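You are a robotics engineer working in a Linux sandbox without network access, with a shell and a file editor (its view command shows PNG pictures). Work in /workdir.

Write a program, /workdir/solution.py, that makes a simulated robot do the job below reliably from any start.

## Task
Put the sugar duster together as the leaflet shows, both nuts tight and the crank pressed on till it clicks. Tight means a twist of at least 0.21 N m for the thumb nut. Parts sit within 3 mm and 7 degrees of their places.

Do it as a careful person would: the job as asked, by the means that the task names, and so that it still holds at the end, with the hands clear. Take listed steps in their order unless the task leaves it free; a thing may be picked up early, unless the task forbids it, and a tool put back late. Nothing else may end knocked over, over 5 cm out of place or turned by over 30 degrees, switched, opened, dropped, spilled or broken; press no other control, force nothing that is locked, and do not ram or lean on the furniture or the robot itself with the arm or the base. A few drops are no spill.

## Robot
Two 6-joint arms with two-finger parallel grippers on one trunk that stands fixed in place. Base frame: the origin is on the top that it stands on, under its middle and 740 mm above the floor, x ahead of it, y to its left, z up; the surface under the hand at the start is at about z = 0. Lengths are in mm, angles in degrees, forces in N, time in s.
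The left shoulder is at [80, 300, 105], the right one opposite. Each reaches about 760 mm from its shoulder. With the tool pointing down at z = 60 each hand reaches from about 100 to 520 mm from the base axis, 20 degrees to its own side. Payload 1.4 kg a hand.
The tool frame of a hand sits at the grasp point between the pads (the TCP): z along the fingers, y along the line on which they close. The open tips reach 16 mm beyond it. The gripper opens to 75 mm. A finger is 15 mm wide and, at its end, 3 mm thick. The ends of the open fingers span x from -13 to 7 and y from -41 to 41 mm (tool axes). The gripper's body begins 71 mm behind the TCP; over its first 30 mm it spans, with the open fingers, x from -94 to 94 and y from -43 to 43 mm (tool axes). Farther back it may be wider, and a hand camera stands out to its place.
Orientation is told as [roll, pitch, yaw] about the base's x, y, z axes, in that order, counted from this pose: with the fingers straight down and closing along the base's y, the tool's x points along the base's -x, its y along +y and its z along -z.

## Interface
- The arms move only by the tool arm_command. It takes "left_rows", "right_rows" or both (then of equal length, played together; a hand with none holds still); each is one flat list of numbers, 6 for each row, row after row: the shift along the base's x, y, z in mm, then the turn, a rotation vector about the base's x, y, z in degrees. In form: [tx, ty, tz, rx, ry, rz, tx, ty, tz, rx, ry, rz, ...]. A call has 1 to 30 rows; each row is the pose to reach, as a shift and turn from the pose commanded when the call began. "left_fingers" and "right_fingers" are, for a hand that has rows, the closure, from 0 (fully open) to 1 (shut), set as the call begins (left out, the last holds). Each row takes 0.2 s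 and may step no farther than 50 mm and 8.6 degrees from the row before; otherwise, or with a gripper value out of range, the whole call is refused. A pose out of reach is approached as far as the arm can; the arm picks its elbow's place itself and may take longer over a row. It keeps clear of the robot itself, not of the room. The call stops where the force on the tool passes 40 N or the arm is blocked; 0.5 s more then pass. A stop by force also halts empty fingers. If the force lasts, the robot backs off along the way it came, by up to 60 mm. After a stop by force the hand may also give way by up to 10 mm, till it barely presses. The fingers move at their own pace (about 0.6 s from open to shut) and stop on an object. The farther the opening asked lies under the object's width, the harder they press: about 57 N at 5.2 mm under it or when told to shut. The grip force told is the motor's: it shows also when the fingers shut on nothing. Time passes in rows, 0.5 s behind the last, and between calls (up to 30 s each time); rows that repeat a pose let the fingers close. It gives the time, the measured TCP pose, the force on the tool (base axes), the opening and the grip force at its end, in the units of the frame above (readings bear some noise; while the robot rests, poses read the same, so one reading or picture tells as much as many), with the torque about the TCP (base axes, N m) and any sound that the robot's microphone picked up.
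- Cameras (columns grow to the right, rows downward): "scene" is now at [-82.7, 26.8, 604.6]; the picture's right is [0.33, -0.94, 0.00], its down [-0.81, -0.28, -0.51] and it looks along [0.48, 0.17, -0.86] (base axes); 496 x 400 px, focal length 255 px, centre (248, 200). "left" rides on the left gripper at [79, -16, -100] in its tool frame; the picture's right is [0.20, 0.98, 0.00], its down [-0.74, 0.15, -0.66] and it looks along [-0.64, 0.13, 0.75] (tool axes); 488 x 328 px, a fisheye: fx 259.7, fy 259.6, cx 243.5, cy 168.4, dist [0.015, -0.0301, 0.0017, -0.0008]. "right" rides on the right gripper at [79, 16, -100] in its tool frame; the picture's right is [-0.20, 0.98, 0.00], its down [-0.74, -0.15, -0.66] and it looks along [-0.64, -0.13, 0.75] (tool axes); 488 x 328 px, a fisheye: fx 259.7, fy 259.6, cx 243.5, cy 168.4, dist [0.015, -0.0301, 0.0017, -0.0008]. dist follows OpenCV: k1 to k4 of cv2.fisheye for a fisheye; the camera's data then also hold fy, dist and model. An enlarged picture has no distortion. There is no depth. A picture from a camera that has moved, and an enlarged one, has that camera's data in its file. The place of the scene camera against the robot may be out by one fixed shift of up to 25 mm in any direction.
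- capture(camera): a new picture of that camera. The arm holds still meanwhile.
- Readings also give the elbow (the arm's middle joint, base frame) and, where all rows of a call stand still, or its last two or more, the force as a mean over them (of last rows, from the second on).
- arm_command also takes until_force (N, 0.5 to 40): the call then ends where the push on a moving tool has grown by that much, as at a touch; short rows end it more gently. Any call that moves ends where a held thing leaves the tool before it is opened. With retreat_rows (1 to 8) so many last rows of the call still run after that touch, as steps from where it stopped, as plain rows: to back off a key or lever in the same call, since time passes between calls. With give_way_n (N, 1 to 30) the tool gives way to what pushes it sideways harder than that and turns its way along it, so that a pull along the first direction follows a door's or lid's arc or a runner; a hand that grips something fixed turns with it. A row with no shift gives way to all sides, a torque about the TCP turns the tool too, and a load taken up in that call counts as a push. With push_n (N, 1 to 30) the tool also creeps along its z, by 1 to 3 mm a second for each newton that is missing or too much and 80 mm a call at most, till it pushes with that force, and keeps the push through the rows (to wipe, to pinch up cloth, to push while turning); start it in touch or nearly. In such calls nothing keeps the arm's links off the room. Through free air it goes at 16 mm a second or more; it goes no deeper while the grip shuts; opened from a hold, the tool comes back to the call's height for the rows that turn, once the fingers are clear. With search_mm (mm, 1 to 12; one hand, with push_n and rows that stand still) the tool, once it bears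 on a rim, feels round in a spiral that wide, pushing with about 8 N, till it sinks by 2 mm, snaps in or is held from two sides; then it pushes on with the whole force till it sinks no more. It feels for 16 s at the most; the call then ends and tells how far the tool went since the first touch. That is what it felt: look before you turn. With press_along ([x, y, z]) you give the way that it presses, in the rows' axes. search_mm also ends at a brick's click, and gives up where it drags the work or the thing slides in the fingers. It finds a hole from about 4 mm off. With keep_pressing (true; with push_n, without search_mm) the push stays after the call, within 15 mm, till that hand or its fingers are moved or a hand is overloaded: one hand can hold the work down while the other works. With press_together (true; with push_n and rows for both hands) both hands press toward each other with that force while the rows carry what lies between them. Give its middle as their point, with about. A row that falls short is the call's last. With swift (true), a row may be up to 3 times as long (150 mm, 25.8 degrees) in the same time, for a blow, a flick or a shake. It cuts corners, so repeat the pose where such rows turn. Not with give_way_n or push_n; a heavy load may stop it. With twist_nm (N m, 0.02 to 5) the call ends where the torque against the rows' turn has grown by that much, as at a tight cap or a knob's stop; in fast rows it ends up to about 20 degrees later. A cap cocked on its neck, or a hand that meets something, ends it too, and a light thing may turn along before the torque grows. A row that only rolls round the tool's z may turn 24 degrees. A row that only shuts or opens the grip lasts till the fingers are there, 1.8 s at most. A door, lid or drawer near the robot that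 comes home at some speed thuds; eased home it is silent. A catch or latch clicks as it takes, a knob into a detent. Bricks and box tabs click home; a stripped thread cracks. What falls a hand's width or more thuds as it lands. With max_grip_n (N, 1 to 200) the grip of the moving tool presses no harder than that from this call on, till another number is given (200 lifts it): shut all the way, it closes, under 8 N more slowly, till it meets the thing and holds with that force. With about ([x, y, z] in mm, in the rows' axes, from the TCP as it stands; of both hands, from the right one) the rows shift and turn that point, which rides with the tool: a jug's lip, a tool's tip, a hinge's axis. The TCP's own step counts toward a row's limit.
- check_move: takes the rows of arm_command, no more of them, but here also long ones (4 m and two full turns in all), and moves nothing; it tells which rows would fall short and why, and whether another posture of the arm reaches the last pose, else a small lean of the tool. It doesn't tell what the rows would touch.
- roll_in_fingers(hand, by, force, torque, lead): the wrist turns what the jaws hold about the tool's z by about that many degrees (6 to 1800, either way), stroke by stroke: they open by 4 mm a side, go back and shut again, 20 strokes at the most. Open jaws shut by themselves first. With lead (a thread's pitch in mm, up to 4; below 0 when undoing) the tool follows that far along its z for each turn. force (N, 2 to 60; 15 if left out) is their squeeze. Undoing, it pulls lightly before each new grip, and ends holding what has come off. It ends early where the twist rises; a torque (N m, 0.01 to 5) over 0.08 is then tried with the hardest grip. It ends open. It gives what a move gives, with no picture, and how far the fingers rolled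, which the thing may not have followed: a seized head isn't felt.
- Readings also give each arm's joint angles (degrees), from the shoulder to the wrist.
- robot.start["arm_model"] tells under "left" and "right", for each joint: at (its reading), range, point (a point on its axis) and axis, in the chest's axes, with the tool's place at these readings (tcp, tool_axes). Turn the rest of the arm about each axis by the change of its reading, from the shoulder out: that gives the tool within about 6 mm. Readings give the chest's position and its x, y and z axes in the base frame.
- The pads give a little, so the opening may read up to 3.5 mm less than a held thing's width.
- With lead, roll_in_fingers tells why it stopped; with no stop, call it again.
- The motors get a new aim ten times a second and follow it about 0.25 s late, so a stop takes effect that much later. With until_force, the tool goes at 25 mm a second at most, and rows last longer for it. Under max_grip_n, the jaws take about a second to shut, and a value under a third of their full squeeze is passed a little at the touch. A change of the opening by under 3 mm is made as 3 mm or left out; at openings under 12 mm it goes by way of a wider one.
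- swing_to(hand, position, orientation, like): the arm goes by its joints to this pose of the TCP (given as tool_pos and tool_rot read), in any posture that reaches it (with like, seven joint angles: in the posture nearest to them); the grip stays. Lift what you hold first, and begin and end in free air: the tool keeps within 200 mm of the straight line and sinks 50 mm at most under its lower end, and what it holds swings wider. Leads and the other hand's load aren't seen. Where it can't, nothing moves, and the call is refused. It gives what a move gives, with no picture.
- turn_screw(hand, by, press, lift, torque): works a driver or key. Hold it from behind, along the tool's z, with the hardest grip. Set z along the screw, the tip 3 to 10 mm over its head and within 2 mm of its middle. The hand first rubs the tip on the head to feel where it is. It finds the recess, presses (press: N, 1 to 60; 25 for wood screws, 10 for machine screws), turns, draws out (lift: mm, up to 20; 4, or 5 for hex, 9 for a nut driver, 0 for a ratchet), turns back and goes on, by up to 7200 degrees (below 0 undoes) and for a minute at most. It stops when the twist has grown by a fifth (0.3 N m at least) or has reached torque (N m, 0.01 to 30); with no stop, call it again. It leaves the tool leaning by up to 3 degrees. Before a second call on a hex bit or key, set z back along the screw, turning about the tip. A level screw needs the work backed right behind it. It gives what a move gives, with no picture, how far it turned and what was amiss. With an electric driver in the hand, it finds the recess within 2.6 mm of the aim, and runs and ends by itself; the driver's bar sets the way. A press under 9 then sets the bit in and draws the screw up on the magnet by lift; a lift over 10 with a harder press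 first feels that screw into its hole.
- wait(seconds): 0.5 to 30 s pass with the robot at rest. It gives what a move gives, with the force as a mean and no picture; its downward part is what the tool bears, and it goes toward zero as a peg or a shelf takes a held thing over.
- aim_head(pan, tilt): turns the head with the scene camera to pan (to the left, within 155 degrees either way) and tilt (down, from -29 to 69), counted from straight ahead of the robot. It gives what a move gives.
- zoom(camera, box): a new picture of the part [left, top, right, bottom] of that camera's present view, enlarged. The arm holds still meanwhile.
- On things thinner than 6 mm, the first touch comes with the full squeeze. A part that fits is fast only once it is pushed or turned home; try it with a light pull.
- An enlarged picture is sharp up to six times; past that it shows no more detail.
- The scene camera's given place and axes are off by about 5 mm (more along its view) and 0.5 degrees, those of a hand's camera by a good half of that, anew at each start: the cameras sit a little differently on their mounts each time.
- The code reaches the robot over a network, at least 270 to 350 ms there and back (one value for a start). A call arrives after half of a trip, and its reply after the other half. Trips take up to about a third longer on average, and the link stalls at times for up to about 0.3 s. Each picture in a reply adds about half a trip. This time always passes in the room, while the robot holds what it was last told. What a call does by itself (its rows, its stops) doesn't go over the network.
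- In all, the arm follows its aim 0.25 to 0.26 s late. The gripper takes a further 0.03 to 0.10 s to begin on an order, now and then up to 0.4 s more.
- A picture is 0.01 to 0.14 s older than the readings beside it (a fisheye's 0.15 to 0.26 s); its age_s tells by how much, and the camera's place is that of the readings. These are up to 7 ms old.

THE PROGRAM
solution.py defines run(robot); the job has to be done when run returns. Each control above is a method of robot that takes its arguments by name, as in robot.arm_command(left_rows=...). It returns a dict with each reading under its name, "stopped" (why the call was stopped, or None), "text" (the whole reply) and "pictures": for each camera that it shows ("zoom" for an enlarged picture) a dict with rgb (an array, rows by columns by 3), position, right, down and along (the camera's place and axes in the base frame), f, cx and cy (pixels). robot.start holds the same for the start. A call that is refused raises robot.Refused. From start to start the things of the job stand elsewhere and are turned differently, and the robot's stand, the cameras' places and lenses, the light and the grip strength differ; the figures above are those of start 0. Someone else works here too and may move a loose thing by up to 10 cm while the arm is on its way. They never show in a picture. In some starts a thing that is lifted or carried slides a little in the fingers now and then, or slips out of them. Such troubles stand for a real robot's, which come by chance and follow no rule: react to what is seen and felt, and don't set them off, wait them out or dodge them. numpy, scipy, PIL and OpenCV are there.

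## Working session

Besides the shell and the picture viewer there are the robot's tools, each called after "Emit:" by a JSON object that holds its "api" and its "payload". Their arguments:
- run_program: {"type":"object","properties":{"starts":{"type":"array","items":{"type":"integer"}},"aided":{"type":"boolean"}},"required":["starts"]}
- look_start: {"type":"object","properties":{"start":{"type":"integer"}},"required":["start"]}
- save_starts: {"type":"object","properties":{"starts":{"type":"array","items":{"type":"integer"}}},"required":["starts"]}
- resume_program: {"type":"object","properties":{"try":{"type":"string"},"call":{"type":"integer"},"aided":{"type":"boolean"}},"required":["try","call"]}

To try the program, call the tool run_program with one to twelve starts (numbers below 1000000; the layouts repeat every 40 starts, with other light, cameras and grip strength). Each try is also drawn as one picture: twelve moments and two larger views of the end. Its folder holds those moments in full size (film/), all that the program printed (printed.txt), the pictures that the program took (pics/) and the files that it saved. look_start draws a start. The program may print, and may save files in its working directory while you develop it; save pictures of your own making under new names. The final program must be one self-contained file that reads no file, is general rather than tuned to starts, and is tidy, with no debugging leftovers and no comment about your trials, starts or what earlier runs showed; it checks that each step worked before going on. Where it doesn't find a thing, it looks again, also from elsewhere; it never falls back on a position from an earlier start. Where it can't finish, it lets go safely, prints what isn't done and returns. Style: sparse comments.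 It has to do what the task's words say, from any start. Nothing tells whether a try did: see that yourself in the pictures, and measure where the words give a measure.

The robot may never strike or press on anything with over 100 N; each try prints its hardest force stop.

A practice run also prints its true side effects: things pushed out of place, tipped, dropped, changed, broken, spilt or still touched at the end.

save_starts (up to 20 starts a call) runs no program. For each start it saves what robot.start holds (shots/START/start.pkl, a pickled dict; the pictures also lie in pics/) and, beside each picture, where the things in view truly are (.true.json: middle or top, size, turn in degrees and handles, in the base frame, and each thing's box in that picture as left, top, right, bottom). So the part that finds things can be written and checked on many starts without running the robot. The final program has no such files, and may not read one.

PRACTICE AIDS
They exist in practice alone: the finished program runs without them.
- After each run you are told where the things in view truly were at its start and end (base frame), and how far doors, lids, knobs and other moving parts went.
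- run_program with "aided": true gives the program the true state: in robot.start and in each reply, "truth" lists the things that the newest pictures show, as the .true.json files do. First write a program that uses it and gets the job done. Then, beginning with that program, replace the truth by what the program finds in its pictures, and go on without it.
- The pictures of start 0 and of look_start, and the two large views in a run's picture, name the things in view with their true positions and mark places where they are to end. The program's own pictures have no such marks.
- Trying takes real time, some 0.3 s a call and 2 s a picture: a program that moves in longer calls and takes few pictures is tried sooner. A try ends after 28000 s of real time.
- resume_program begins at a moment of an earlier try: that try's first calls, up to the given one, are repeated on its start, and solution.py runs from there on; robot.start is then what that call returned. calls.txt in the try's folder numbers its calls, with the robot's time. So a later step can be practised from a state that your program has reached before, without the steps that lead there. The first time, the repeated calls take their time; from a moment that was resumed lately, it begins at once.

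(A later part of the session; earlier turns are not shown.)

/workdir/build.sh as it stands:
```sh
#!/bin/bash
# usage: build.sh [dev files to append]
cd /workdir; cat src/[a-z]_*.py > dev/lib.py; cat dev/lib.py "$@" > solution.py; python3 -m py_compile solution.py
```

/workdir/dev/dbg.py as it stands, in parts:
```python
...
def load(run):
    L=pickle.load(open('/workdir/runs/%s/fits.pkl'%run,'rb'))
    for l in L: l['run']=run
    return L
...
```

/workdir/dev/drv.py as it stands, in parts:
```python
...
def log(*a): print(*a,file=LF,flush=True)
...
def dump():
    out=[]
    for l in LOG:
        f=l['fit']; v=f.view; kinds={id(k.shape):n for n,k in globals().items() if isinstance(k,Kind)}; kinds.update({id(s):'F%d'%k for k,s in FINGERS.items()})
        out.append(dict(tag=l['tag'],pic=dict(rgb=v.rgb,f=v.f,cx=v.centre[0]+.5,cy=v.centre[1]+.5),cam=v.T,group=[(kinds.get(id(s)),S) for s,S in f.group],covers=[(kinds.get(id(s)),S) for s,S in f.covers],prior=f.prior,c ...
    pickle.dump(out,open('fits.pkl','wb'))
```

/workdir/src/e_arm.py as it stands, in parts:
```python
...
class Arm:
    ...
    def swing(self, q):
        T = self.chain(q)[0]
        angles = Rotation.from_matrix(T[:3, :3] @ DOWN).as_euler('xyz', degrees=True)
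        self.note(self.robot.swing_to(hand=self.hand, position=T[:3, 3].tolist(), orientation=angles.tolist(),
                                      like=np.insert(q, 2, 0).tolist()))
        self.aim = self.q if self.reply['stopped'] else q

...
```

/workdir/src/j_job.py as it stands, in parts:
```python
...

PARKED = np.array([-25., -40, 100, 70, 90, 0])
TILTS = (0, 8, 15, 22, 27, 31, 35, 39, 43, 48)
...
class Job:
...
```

```bash
cd /workdir && cut -c1-200 runs/013_start1/log.txt | head -70
```

```text
bearing ring left cost 10.2 tilt 15 50 49.6
  spot 0.92 [-2.19 -0.32  0.32 -0.08  0.04  0.  ]
     nudge [ 0.    0.    2.52 -3.7   0.53  0.  ] got [-0.1   0.08  2.26 -3.6   0.38 -0.04] miss [-0.25  0.23 -0.98 -0.32  0.36 -0.21]
     nudge [0.   0.35 0.   0.   0.   0.  ] got [-0.07  1.33 -0.09 -0.03 -0.07  0.07] miss [ 0.86 -0.02  3.33 -0.45 -0.83 -0.34]
  spot 0.90 [-0.75 -0.09 -0.02 -0.05 -0.03  0.  ]
     nudge [ 0.    0.35  0.   -0.42  0.   -0.49] got [-0.1   1.09 -0.02 -0.71 -0.02 -0.78] miss [-0.26 -0.47  2.9  -0.69 -1.18  0.31]
     nudge [ 0.   -0.9   0.    0.33  0.    0.63] got [ 0.09 -1.72  0.13  0.4  -0.01  0.54] miss [-0.01  0.34 -2.54 -0.34 -0.03 -0.11]
     nudge [ 0.    0.99  0.   -0.42  0.    0.  ] got [-0.05  1.06 -0.08 -0.16  0.08 -0.02] miss [ 0.55 -0.75 -0.12 -0.39 -1.08  0.09]
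     nudge [ 0.   0.   0.  -0.2 -0.2  0. ] got [-0.    0.02 -0.02 -0.01 -0.1  -0.  ] miss [ 0.46 -0.42 -0.13 -0.29 -1.09  0.11]
     nudge [ 0.    0.    0.   -0.2   0.    0.38] got [ 0.02 -0.05  0.02 -0.04  0.16  0.21] miss [ 0.24 -0.65 -0.24 -0.38 -0.99 -0.11]
  at grip [ 0.24 -0.65 -0.24 -0.38 -0.99 -0.11]
  opening 33.6
  load 0.88/450 [-2.34  2.6  -0.15 -0.61  0.31 -0.  ]
  assembly 0.59/315 [ 9.41  2.65  0.42  0.02  0.01 -1.23]
  load 0.17/260 [ 2.52 -0.73  2.36  0.02  0.37 -0.  ]
  load 0.12/253 [ 0.23 -0.66  0.05  0.02 -0.03 -0.  ]
     nudge [0.   1.12 0.   0.   0.   0.  ] got [-0.1   1.04 -0.02 -0.01  0.22  0.1 ] miss [-1.24 -0.48 -0.29 -0.5  -0.52 -0.4 ]
     nudge [0.   0.65 0.   0.   0.   1.23] got [-0.16  0.77 -0.16  0.14  0.    1.03] miss [-0.92 -1.02 -0.28 -0.75 -1.26 -1.55]
     nudge [ 0.    0.    0.    0.   -0.77 -1.37] got [-0.04 -0.   -0.04 -0.02 -0.79 -0.92] miss [-0.25  0.35 -0.44 -0.3  -1.54 -0.51]
     nudge [ 0.   -1.47  2.17 -2.11  0.   -0.3 ] got [-0.03 -1.67  1.73 -1.97  0.14 -0.32] miss [-1.77  0.42 -3.28  0.67  0.1  -0.24]
     nudge [0.   0.49 0.   0.24 0.   0.75] got [ 0.05  0.36  0.28 -0.02 -0.    0.44] miss [ 0.04 -0.15  0.23  0.4  -0.45 -0.62]
  over gate [ 0.04 -0.15 -2.27  0.4  -0.45 -0.62]
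     nudge [ 0.    1.03  0.   -0.29  0.    0.  ] got [ 0.04  0.06 -0.01 -0.05  0.11  0.04] miss [-0.17 -0.06 -5.96  0.32 -0.4  -0.64]
  sink to 19 short 7.04 [ 0.75  0.86 -7.04  0.24 -0.34 -0.27] [ 2.  -2.1 10.6]
  sink to 19 short 7.03 [ 0.98  0.64 -7.03  0.18 -0.42 -0.37] [ 2.  -0.6  8.1]
  sink to 19 short 7.31 [ 0.34 -0.11 -7.31  0.03 -0.3  -0.32] [ 1.2 -0.5  8.1]
  assembly 0.63/318 [ 0.28  0.41  0.68  0.06 -0.04 -0.05]
  load 0.17/260 [-0.15  0.63 -0.06 -0.05 -0.06  0.  ]
     nudge [ 0.    1.01  0.    0.    0.   -0.41] got [-0.09  1.47 -0.1   0.13  0.15 -0.18] miss [ 0.04 -1.15  1.72 -0.78 -0.92 -0.15]
     nudge [ 0.    0.35  0.   -0.25  0.    1.  ] got [-0.02  0.27  0.05 -0.48 -0.02  0.86] miss [-0.88  0.26 -0.51 -0.5  -0.93 -1.  ]
     nudge [ 0.   -1.19  1.79 -1.64  0.    0.33] got [-0.07 -1.31  1.81 -1.58 -0.08  0.41] miss [ 0.21 -0.44 -0.65  0.31 -0.19 -1.44]
     nudge [ 0.    0.    0.    0.   -0.63 -2.13] got [ 0.05  0.1  -0.08 -0.01 -0.34 -1.9 ] miss [-0.24 -0.24 -0.42  0.17 -0.11  0.53]
     nudge [0.   0.   0.   0.   0.   0.37] got [-0.   -0.08  0.11 -0.12  0.07  0.29] miss [-0.25 -0.25 -0.44  0.23 -0.05  0.23]
     nudge [0.   0.   0.   0.   0.   0.38] got [ 0.01  0.08 -0.08  0.11  0.    0.01] miss [-0.13 -0.26 -0.32  0.17 -0.13  0.23]
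  over gate [-0.13 -0.26 -2.82  0.17 -0.13  0.23]
     nudge [ 0.    1.12  0.   -0.3   0.    0.3 ] got [-0.05  0.16 -0.1  -0.15 -0.02  0.34] miss [-0.94  0.34 -6.34  0.31 -0.12 -0.14]
  sink to 19 short 6.95 [-0.38  0.95 -6.95  0.28  0.14 -0.09] [ 1.3 -2.7 10.1]
  sink to 19 short 7.06 [-0.58 -0.16 -7.06  0.29  0.01 -0.16] [-2.3  0.9  6.5]
  sink to 19 short 7.02 [-0.78 -0.62 -7.02  0.08  0.04 -0.32] [ 0.3 -0.7  6.9]
  assembly 0.64/314 [-0.83  0.05  0.17  0.08  0.05  0.06]
  load 0.16/263 [-0.16 -0.87 -0.28  0.05 -0.02 -0.  ]
     nudge [ 0.    1.06  0.   -0.29  0.   -1.77] got [-0.13  0.92  0.02 -0.02 -0.11 -1.4 ] miss [ 0.89 -0.72 -0.75 -0.69 -0.49  1.06]
     nudge [ 0.    0.77  0.   -0.43  0.    0.  ] got [ 0.    0.83 -0.06 -0.48  0.    0.  ] miss [-0.41  0.23 -0.08 -0.88 -0.73  1.06]
     nudge [0.   0.   0.   0.   0.62 2.4 ] got [-0.1  -0.05  0.01 -0.04  0.37  2.25] miss [-0.5   0.26 -0.32 -0.67 -0.77 -1.31]
     nudge [0.   0.35 0.   0.   0.   0.  ] got [-0.04  0.1   0.   -0.   -0.11 -0.04] miss [-0.37  0.26  0.29 -0.65 -0.9  -1.29]
  over gate [-0.37  0.26 -2.21 -0.65 -0.9  -1.29]
     nudge [ 0.   -0.96  2.8  -2.95  0.    0.  ] got [ 0.01 -1.62  2.24 -2.31 -0.06  0.  ] miss [-0.24  0.47 -6.53  0.43  0.4  -1.25]
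  sink to 19 short 7.11 [ 0.81  1.83 -7.11  0.38  0.36 -0.15] [-1.7  1.1  7.2]
  sink to 19 short 7.15 [ 0.05  0.14 -7.15  0.14  0.05 -0.36] [-4.6  3.1  4.9]
  sink to 19 short 7.13 [ 0.06  0.03 -7.13  0.08 -0.02 -0.26] [-2.6  1.6  5.5]
  assembly 0.62/322 [ 0.01  0.12  0.34  0.1   0.05 -0.02]
  load 0.16/252 [ 0.22 -0.05  0.35  0.01  0.06  0.  ]
     nudge [0.   1.28 0.   0.   0.   0.  ] got [-0.    1.66 -0.16  0.11  0.01  0.1 ] miss [-0.23 -0.03  1.37 -1.04 -1.03 -0.36]
     nudge [ 0.   -1.38  2.55 -2.62  0.    0.3 ] got [-0.12 -1.4   2.52 -2.6  -0.1   0.37] miss [ 0.01 -0.46 -0.33  0.01  0.03 -0.8 ]
     nudge [0.   0.   0.   0.   0.   0.39] got [-0.1   0.09 -0.08  0.11 -0.03  0.29] miss [-0.06 -0.78 -0.13  0.03 -0.12 -1.17]
     nudge [0.   0.   0.   0.   0.   0.72] got [ 0.03 -0.06  0.09 -0.09  0.04  0.61] miss [ 0.25 -0.38 -0.15  0.16 -0.13 -1.75]
  over gate [ 0.25 -0.38 -2.65  0.16 -0.13 -1.75]
     nudge [ 0.    1.1   0.   -0.38  0.    0.  ] got [ 0.01  0.19 -0.12  0.13 -0.03 -0.09] miss [ 0.38 -0.4  -6.01  0.05 -0.29 -1.65]
  sink to 19 short 7.02 [ 1.42  1.   -7.02  0.12 -0.3  -0.43] [ 0.9 -0.6  9.8]
  sink to 19 short 6.99 [ 0.68 -0.37 -6.99 -0.09 -0.26 -0.58] [-0.7  0.5  7.5]
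  sink to 19 short 7.09 [ 0.99 -0.25 -7.09 -0.09 -0.24 -0.28] [-0.5 -0.8  8.2]
Traceback (most recent call last):
  File "solution.py", line 1158, in run
    job.fit(step,thing); dump()
    ~~~~~~~^^^^^^^^^^^^
  File "solution.py", line 1101, in fit
    goal = self.enter(step, plan)
  File "solution.py", line 1081, in enter
    raise Trouble(f'the {kind.name} does not go in')
<run_path>.Trouble: the bearing ring does not go in
```

View /workdir/runs/013_start1/film.png

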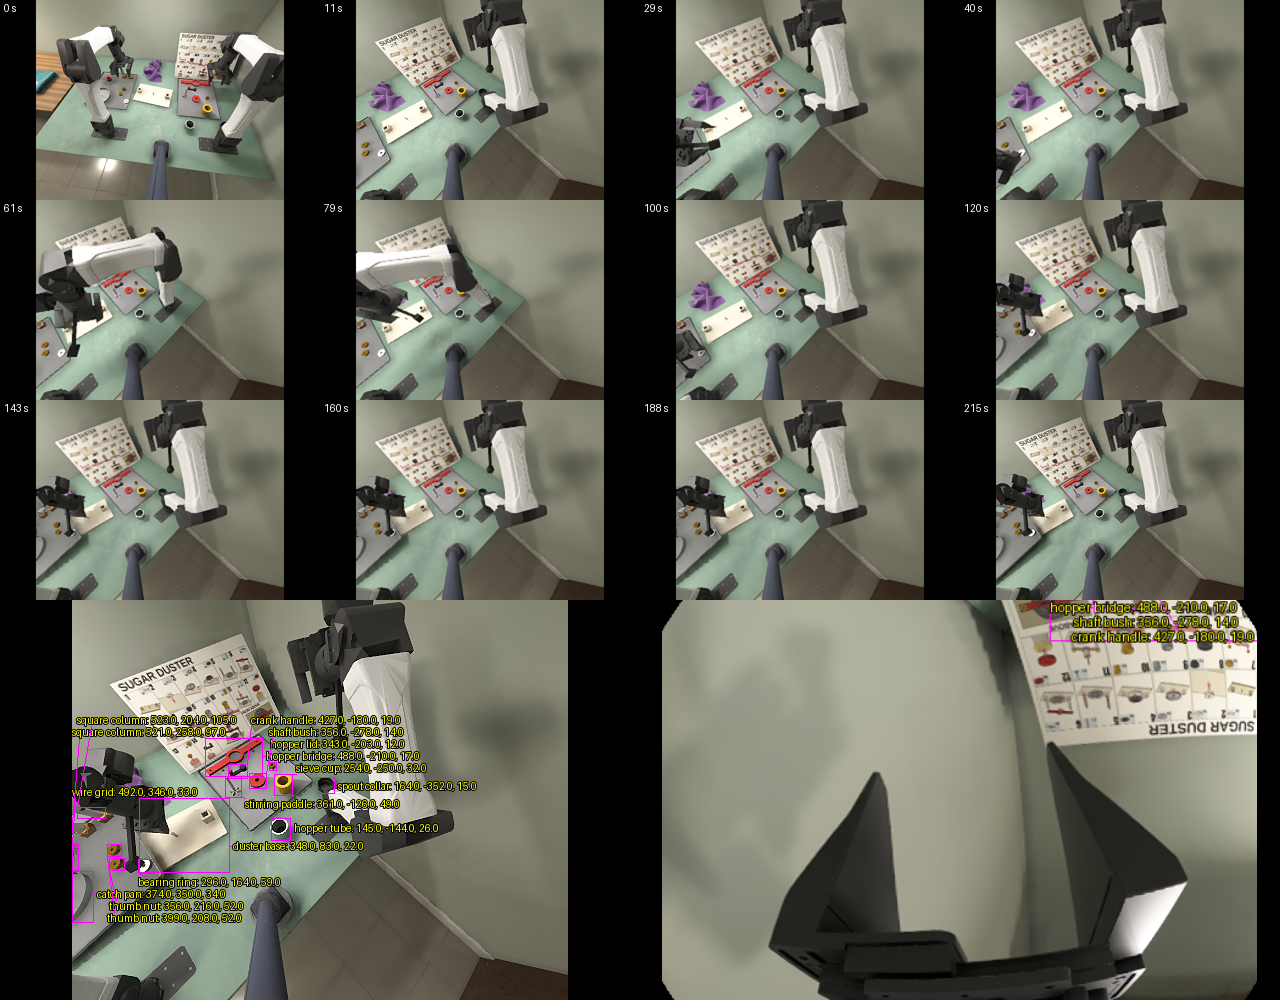

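```bash
cd /workdir && python3 - <<'EOF'
import json,glob,numpy as np
from PIL import Image
ims=[Image.open('shots/%d/pics/000_scene.png'%n).convert('RGB').resize((397,320)) for n in range(20)]
W=Image.new('RGB',(397*5,320*4))
for k,i in enumerate(ims): W.paste(i,(k%5*397,k//5*320))
W.save('m1.png')
P={}
for n in range(20):
    d={}
    for f in glob.glob('/workdir/shots/%d/pics/*.true.json'%n):
        for t in json.load(open(f))['things']: d[t['name'],tuple(t['centre'])]=t
    for (nm,c),t in d.items():
        if t['foot_top_z'][0]<2 and 'tray' not in nm and 'base' not in nm: P.setdefault(nm,[]).append((n,int(c[0]),int(c[1])))
        if 'tray' in nm: P.setdefault(nm,[]).append((n,int(c[0]),int(c[1]),int(t['yaw'])))
for k,v in P.items(): print(k,v)
EOF
```

```text
Traceback (most recent call last):
  File "<stdin>", line 13, in <module>
KeyError: 'foot_top_z'
```

View /workdir/m1.png

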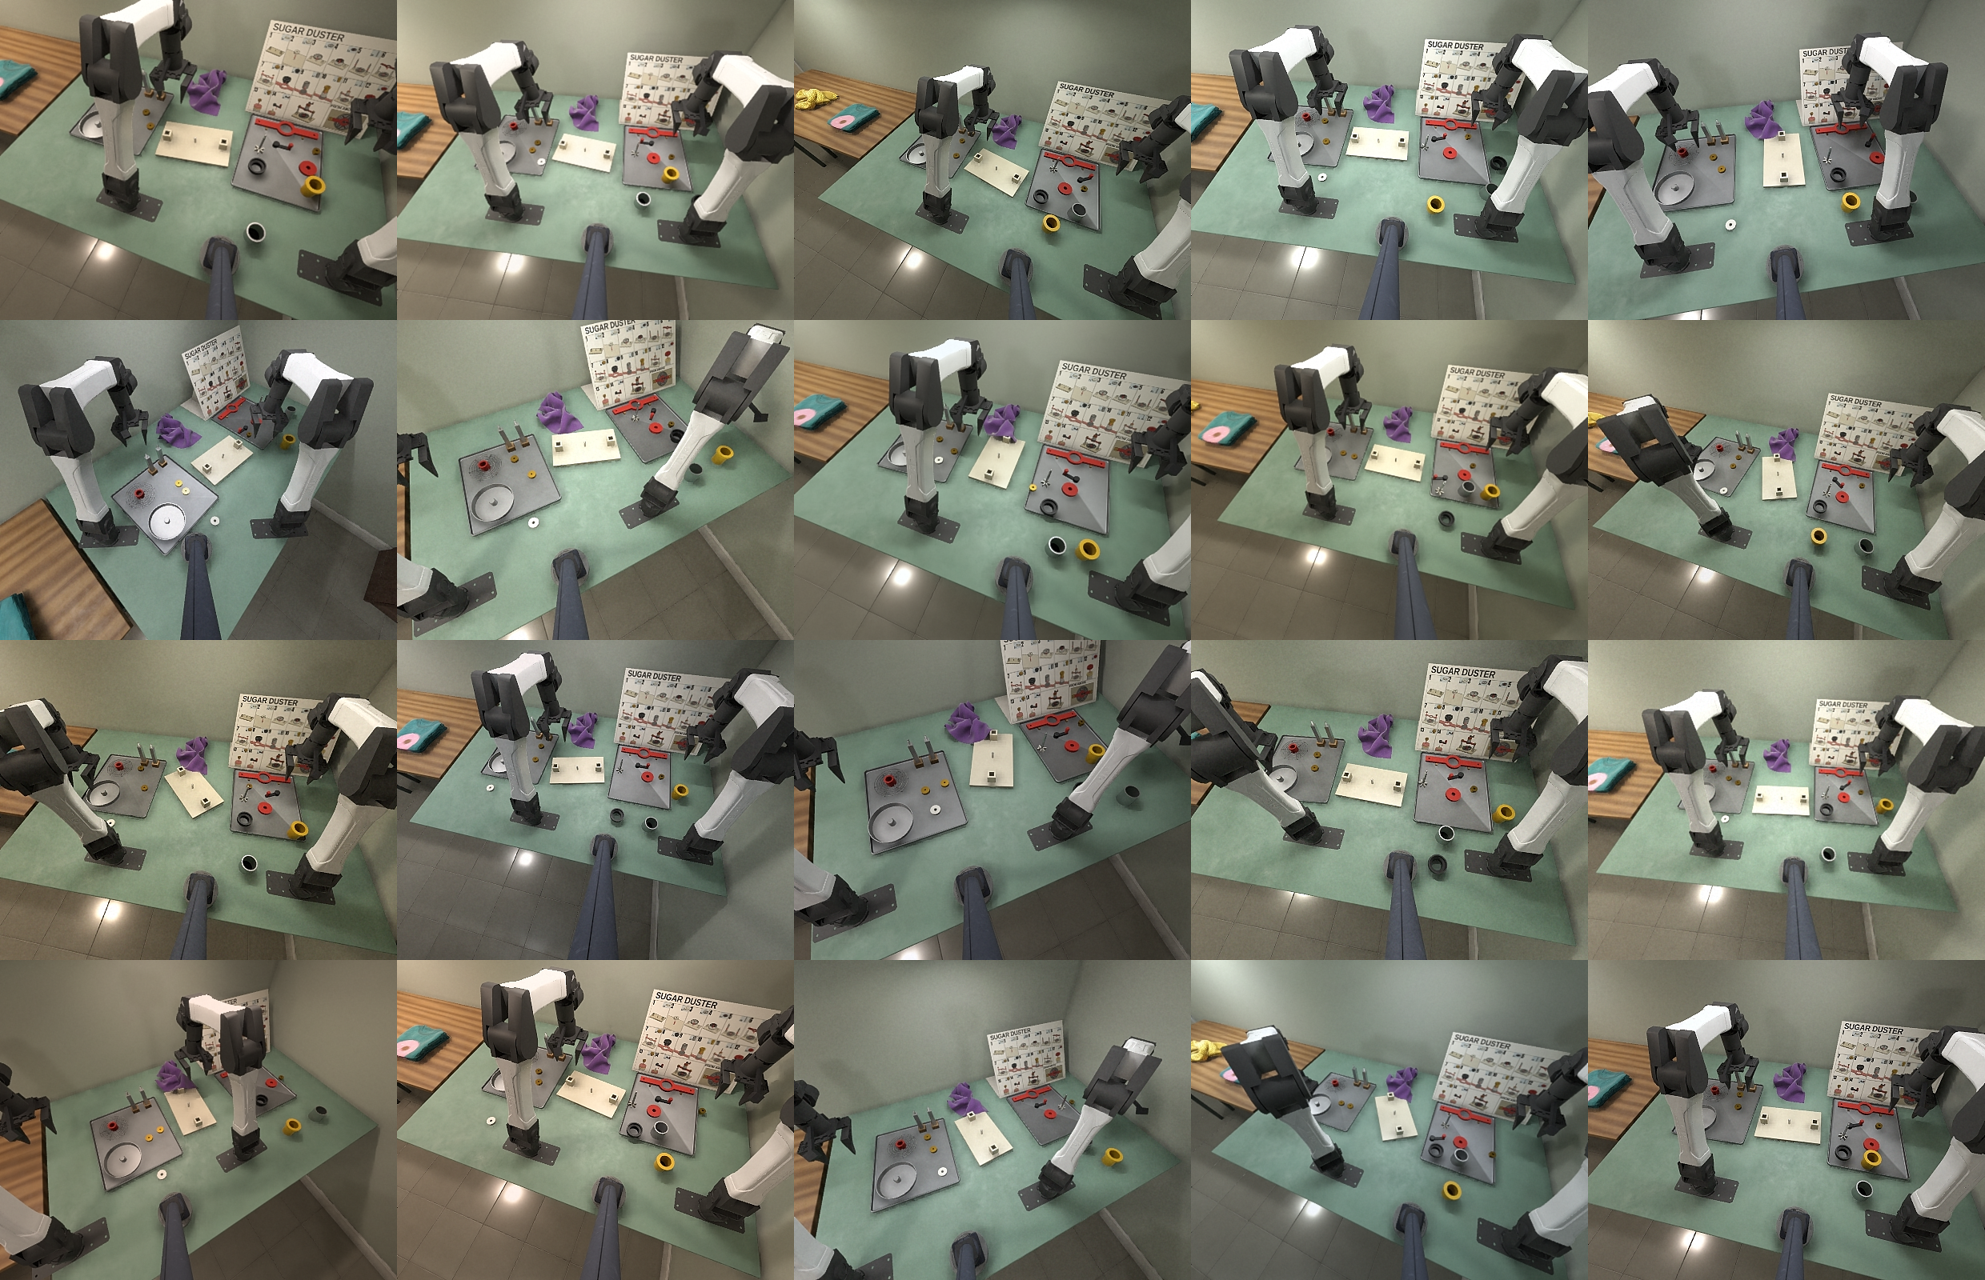

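```bash
cd /workdir && sed -i 's/PARKED = np.array(\[-25., -40, 100, 70, 90, 0\])/PARKED = np.array([-25., -58, 100, 70, 90, 0])/' src/j_job.py && cat > dev/e9.py <<'EOF'
def run(robot):
    job=Job(robot); out=[]; seen={}
    def add(r):
        for t in r['truth']: seen[t['name'],tuple(t['centre'])]=t
    add(robot.start)
    for arm in job.arms: arm.swing(np.r_[arm.q[0],PARKED[1:]]); arm.swing(PARKED)
    for pan,dep in ((66,47),(33,47),(0,47),(-33,47),(-66,47),(-52,72),(0,72),(52,72)):
        r=robot.aim_head(pan=pan,tilt=min(dep,69)); k=list(r['pictures'])
        v=200+255*np.tan(np.radians(dep-min(dep,69)))
        r=robot.zoom(camera='scene',box=[248-99,int(v-80),248+99,int(v+80)]); add(r); out.append(r['pictures']['zoom'])
    pickle.dump(dict(pics=out,truth=list(seen.values())),open('tiles.pkl','wb')); log(k,{k:v for k,v in r.items() if k not in('truth','pictures','text')})
    robot.aim_head(pan=150,tilt=0)
EOF
./build.sh dev/drv.py dev/e9.py
```

```text
(no output)
```

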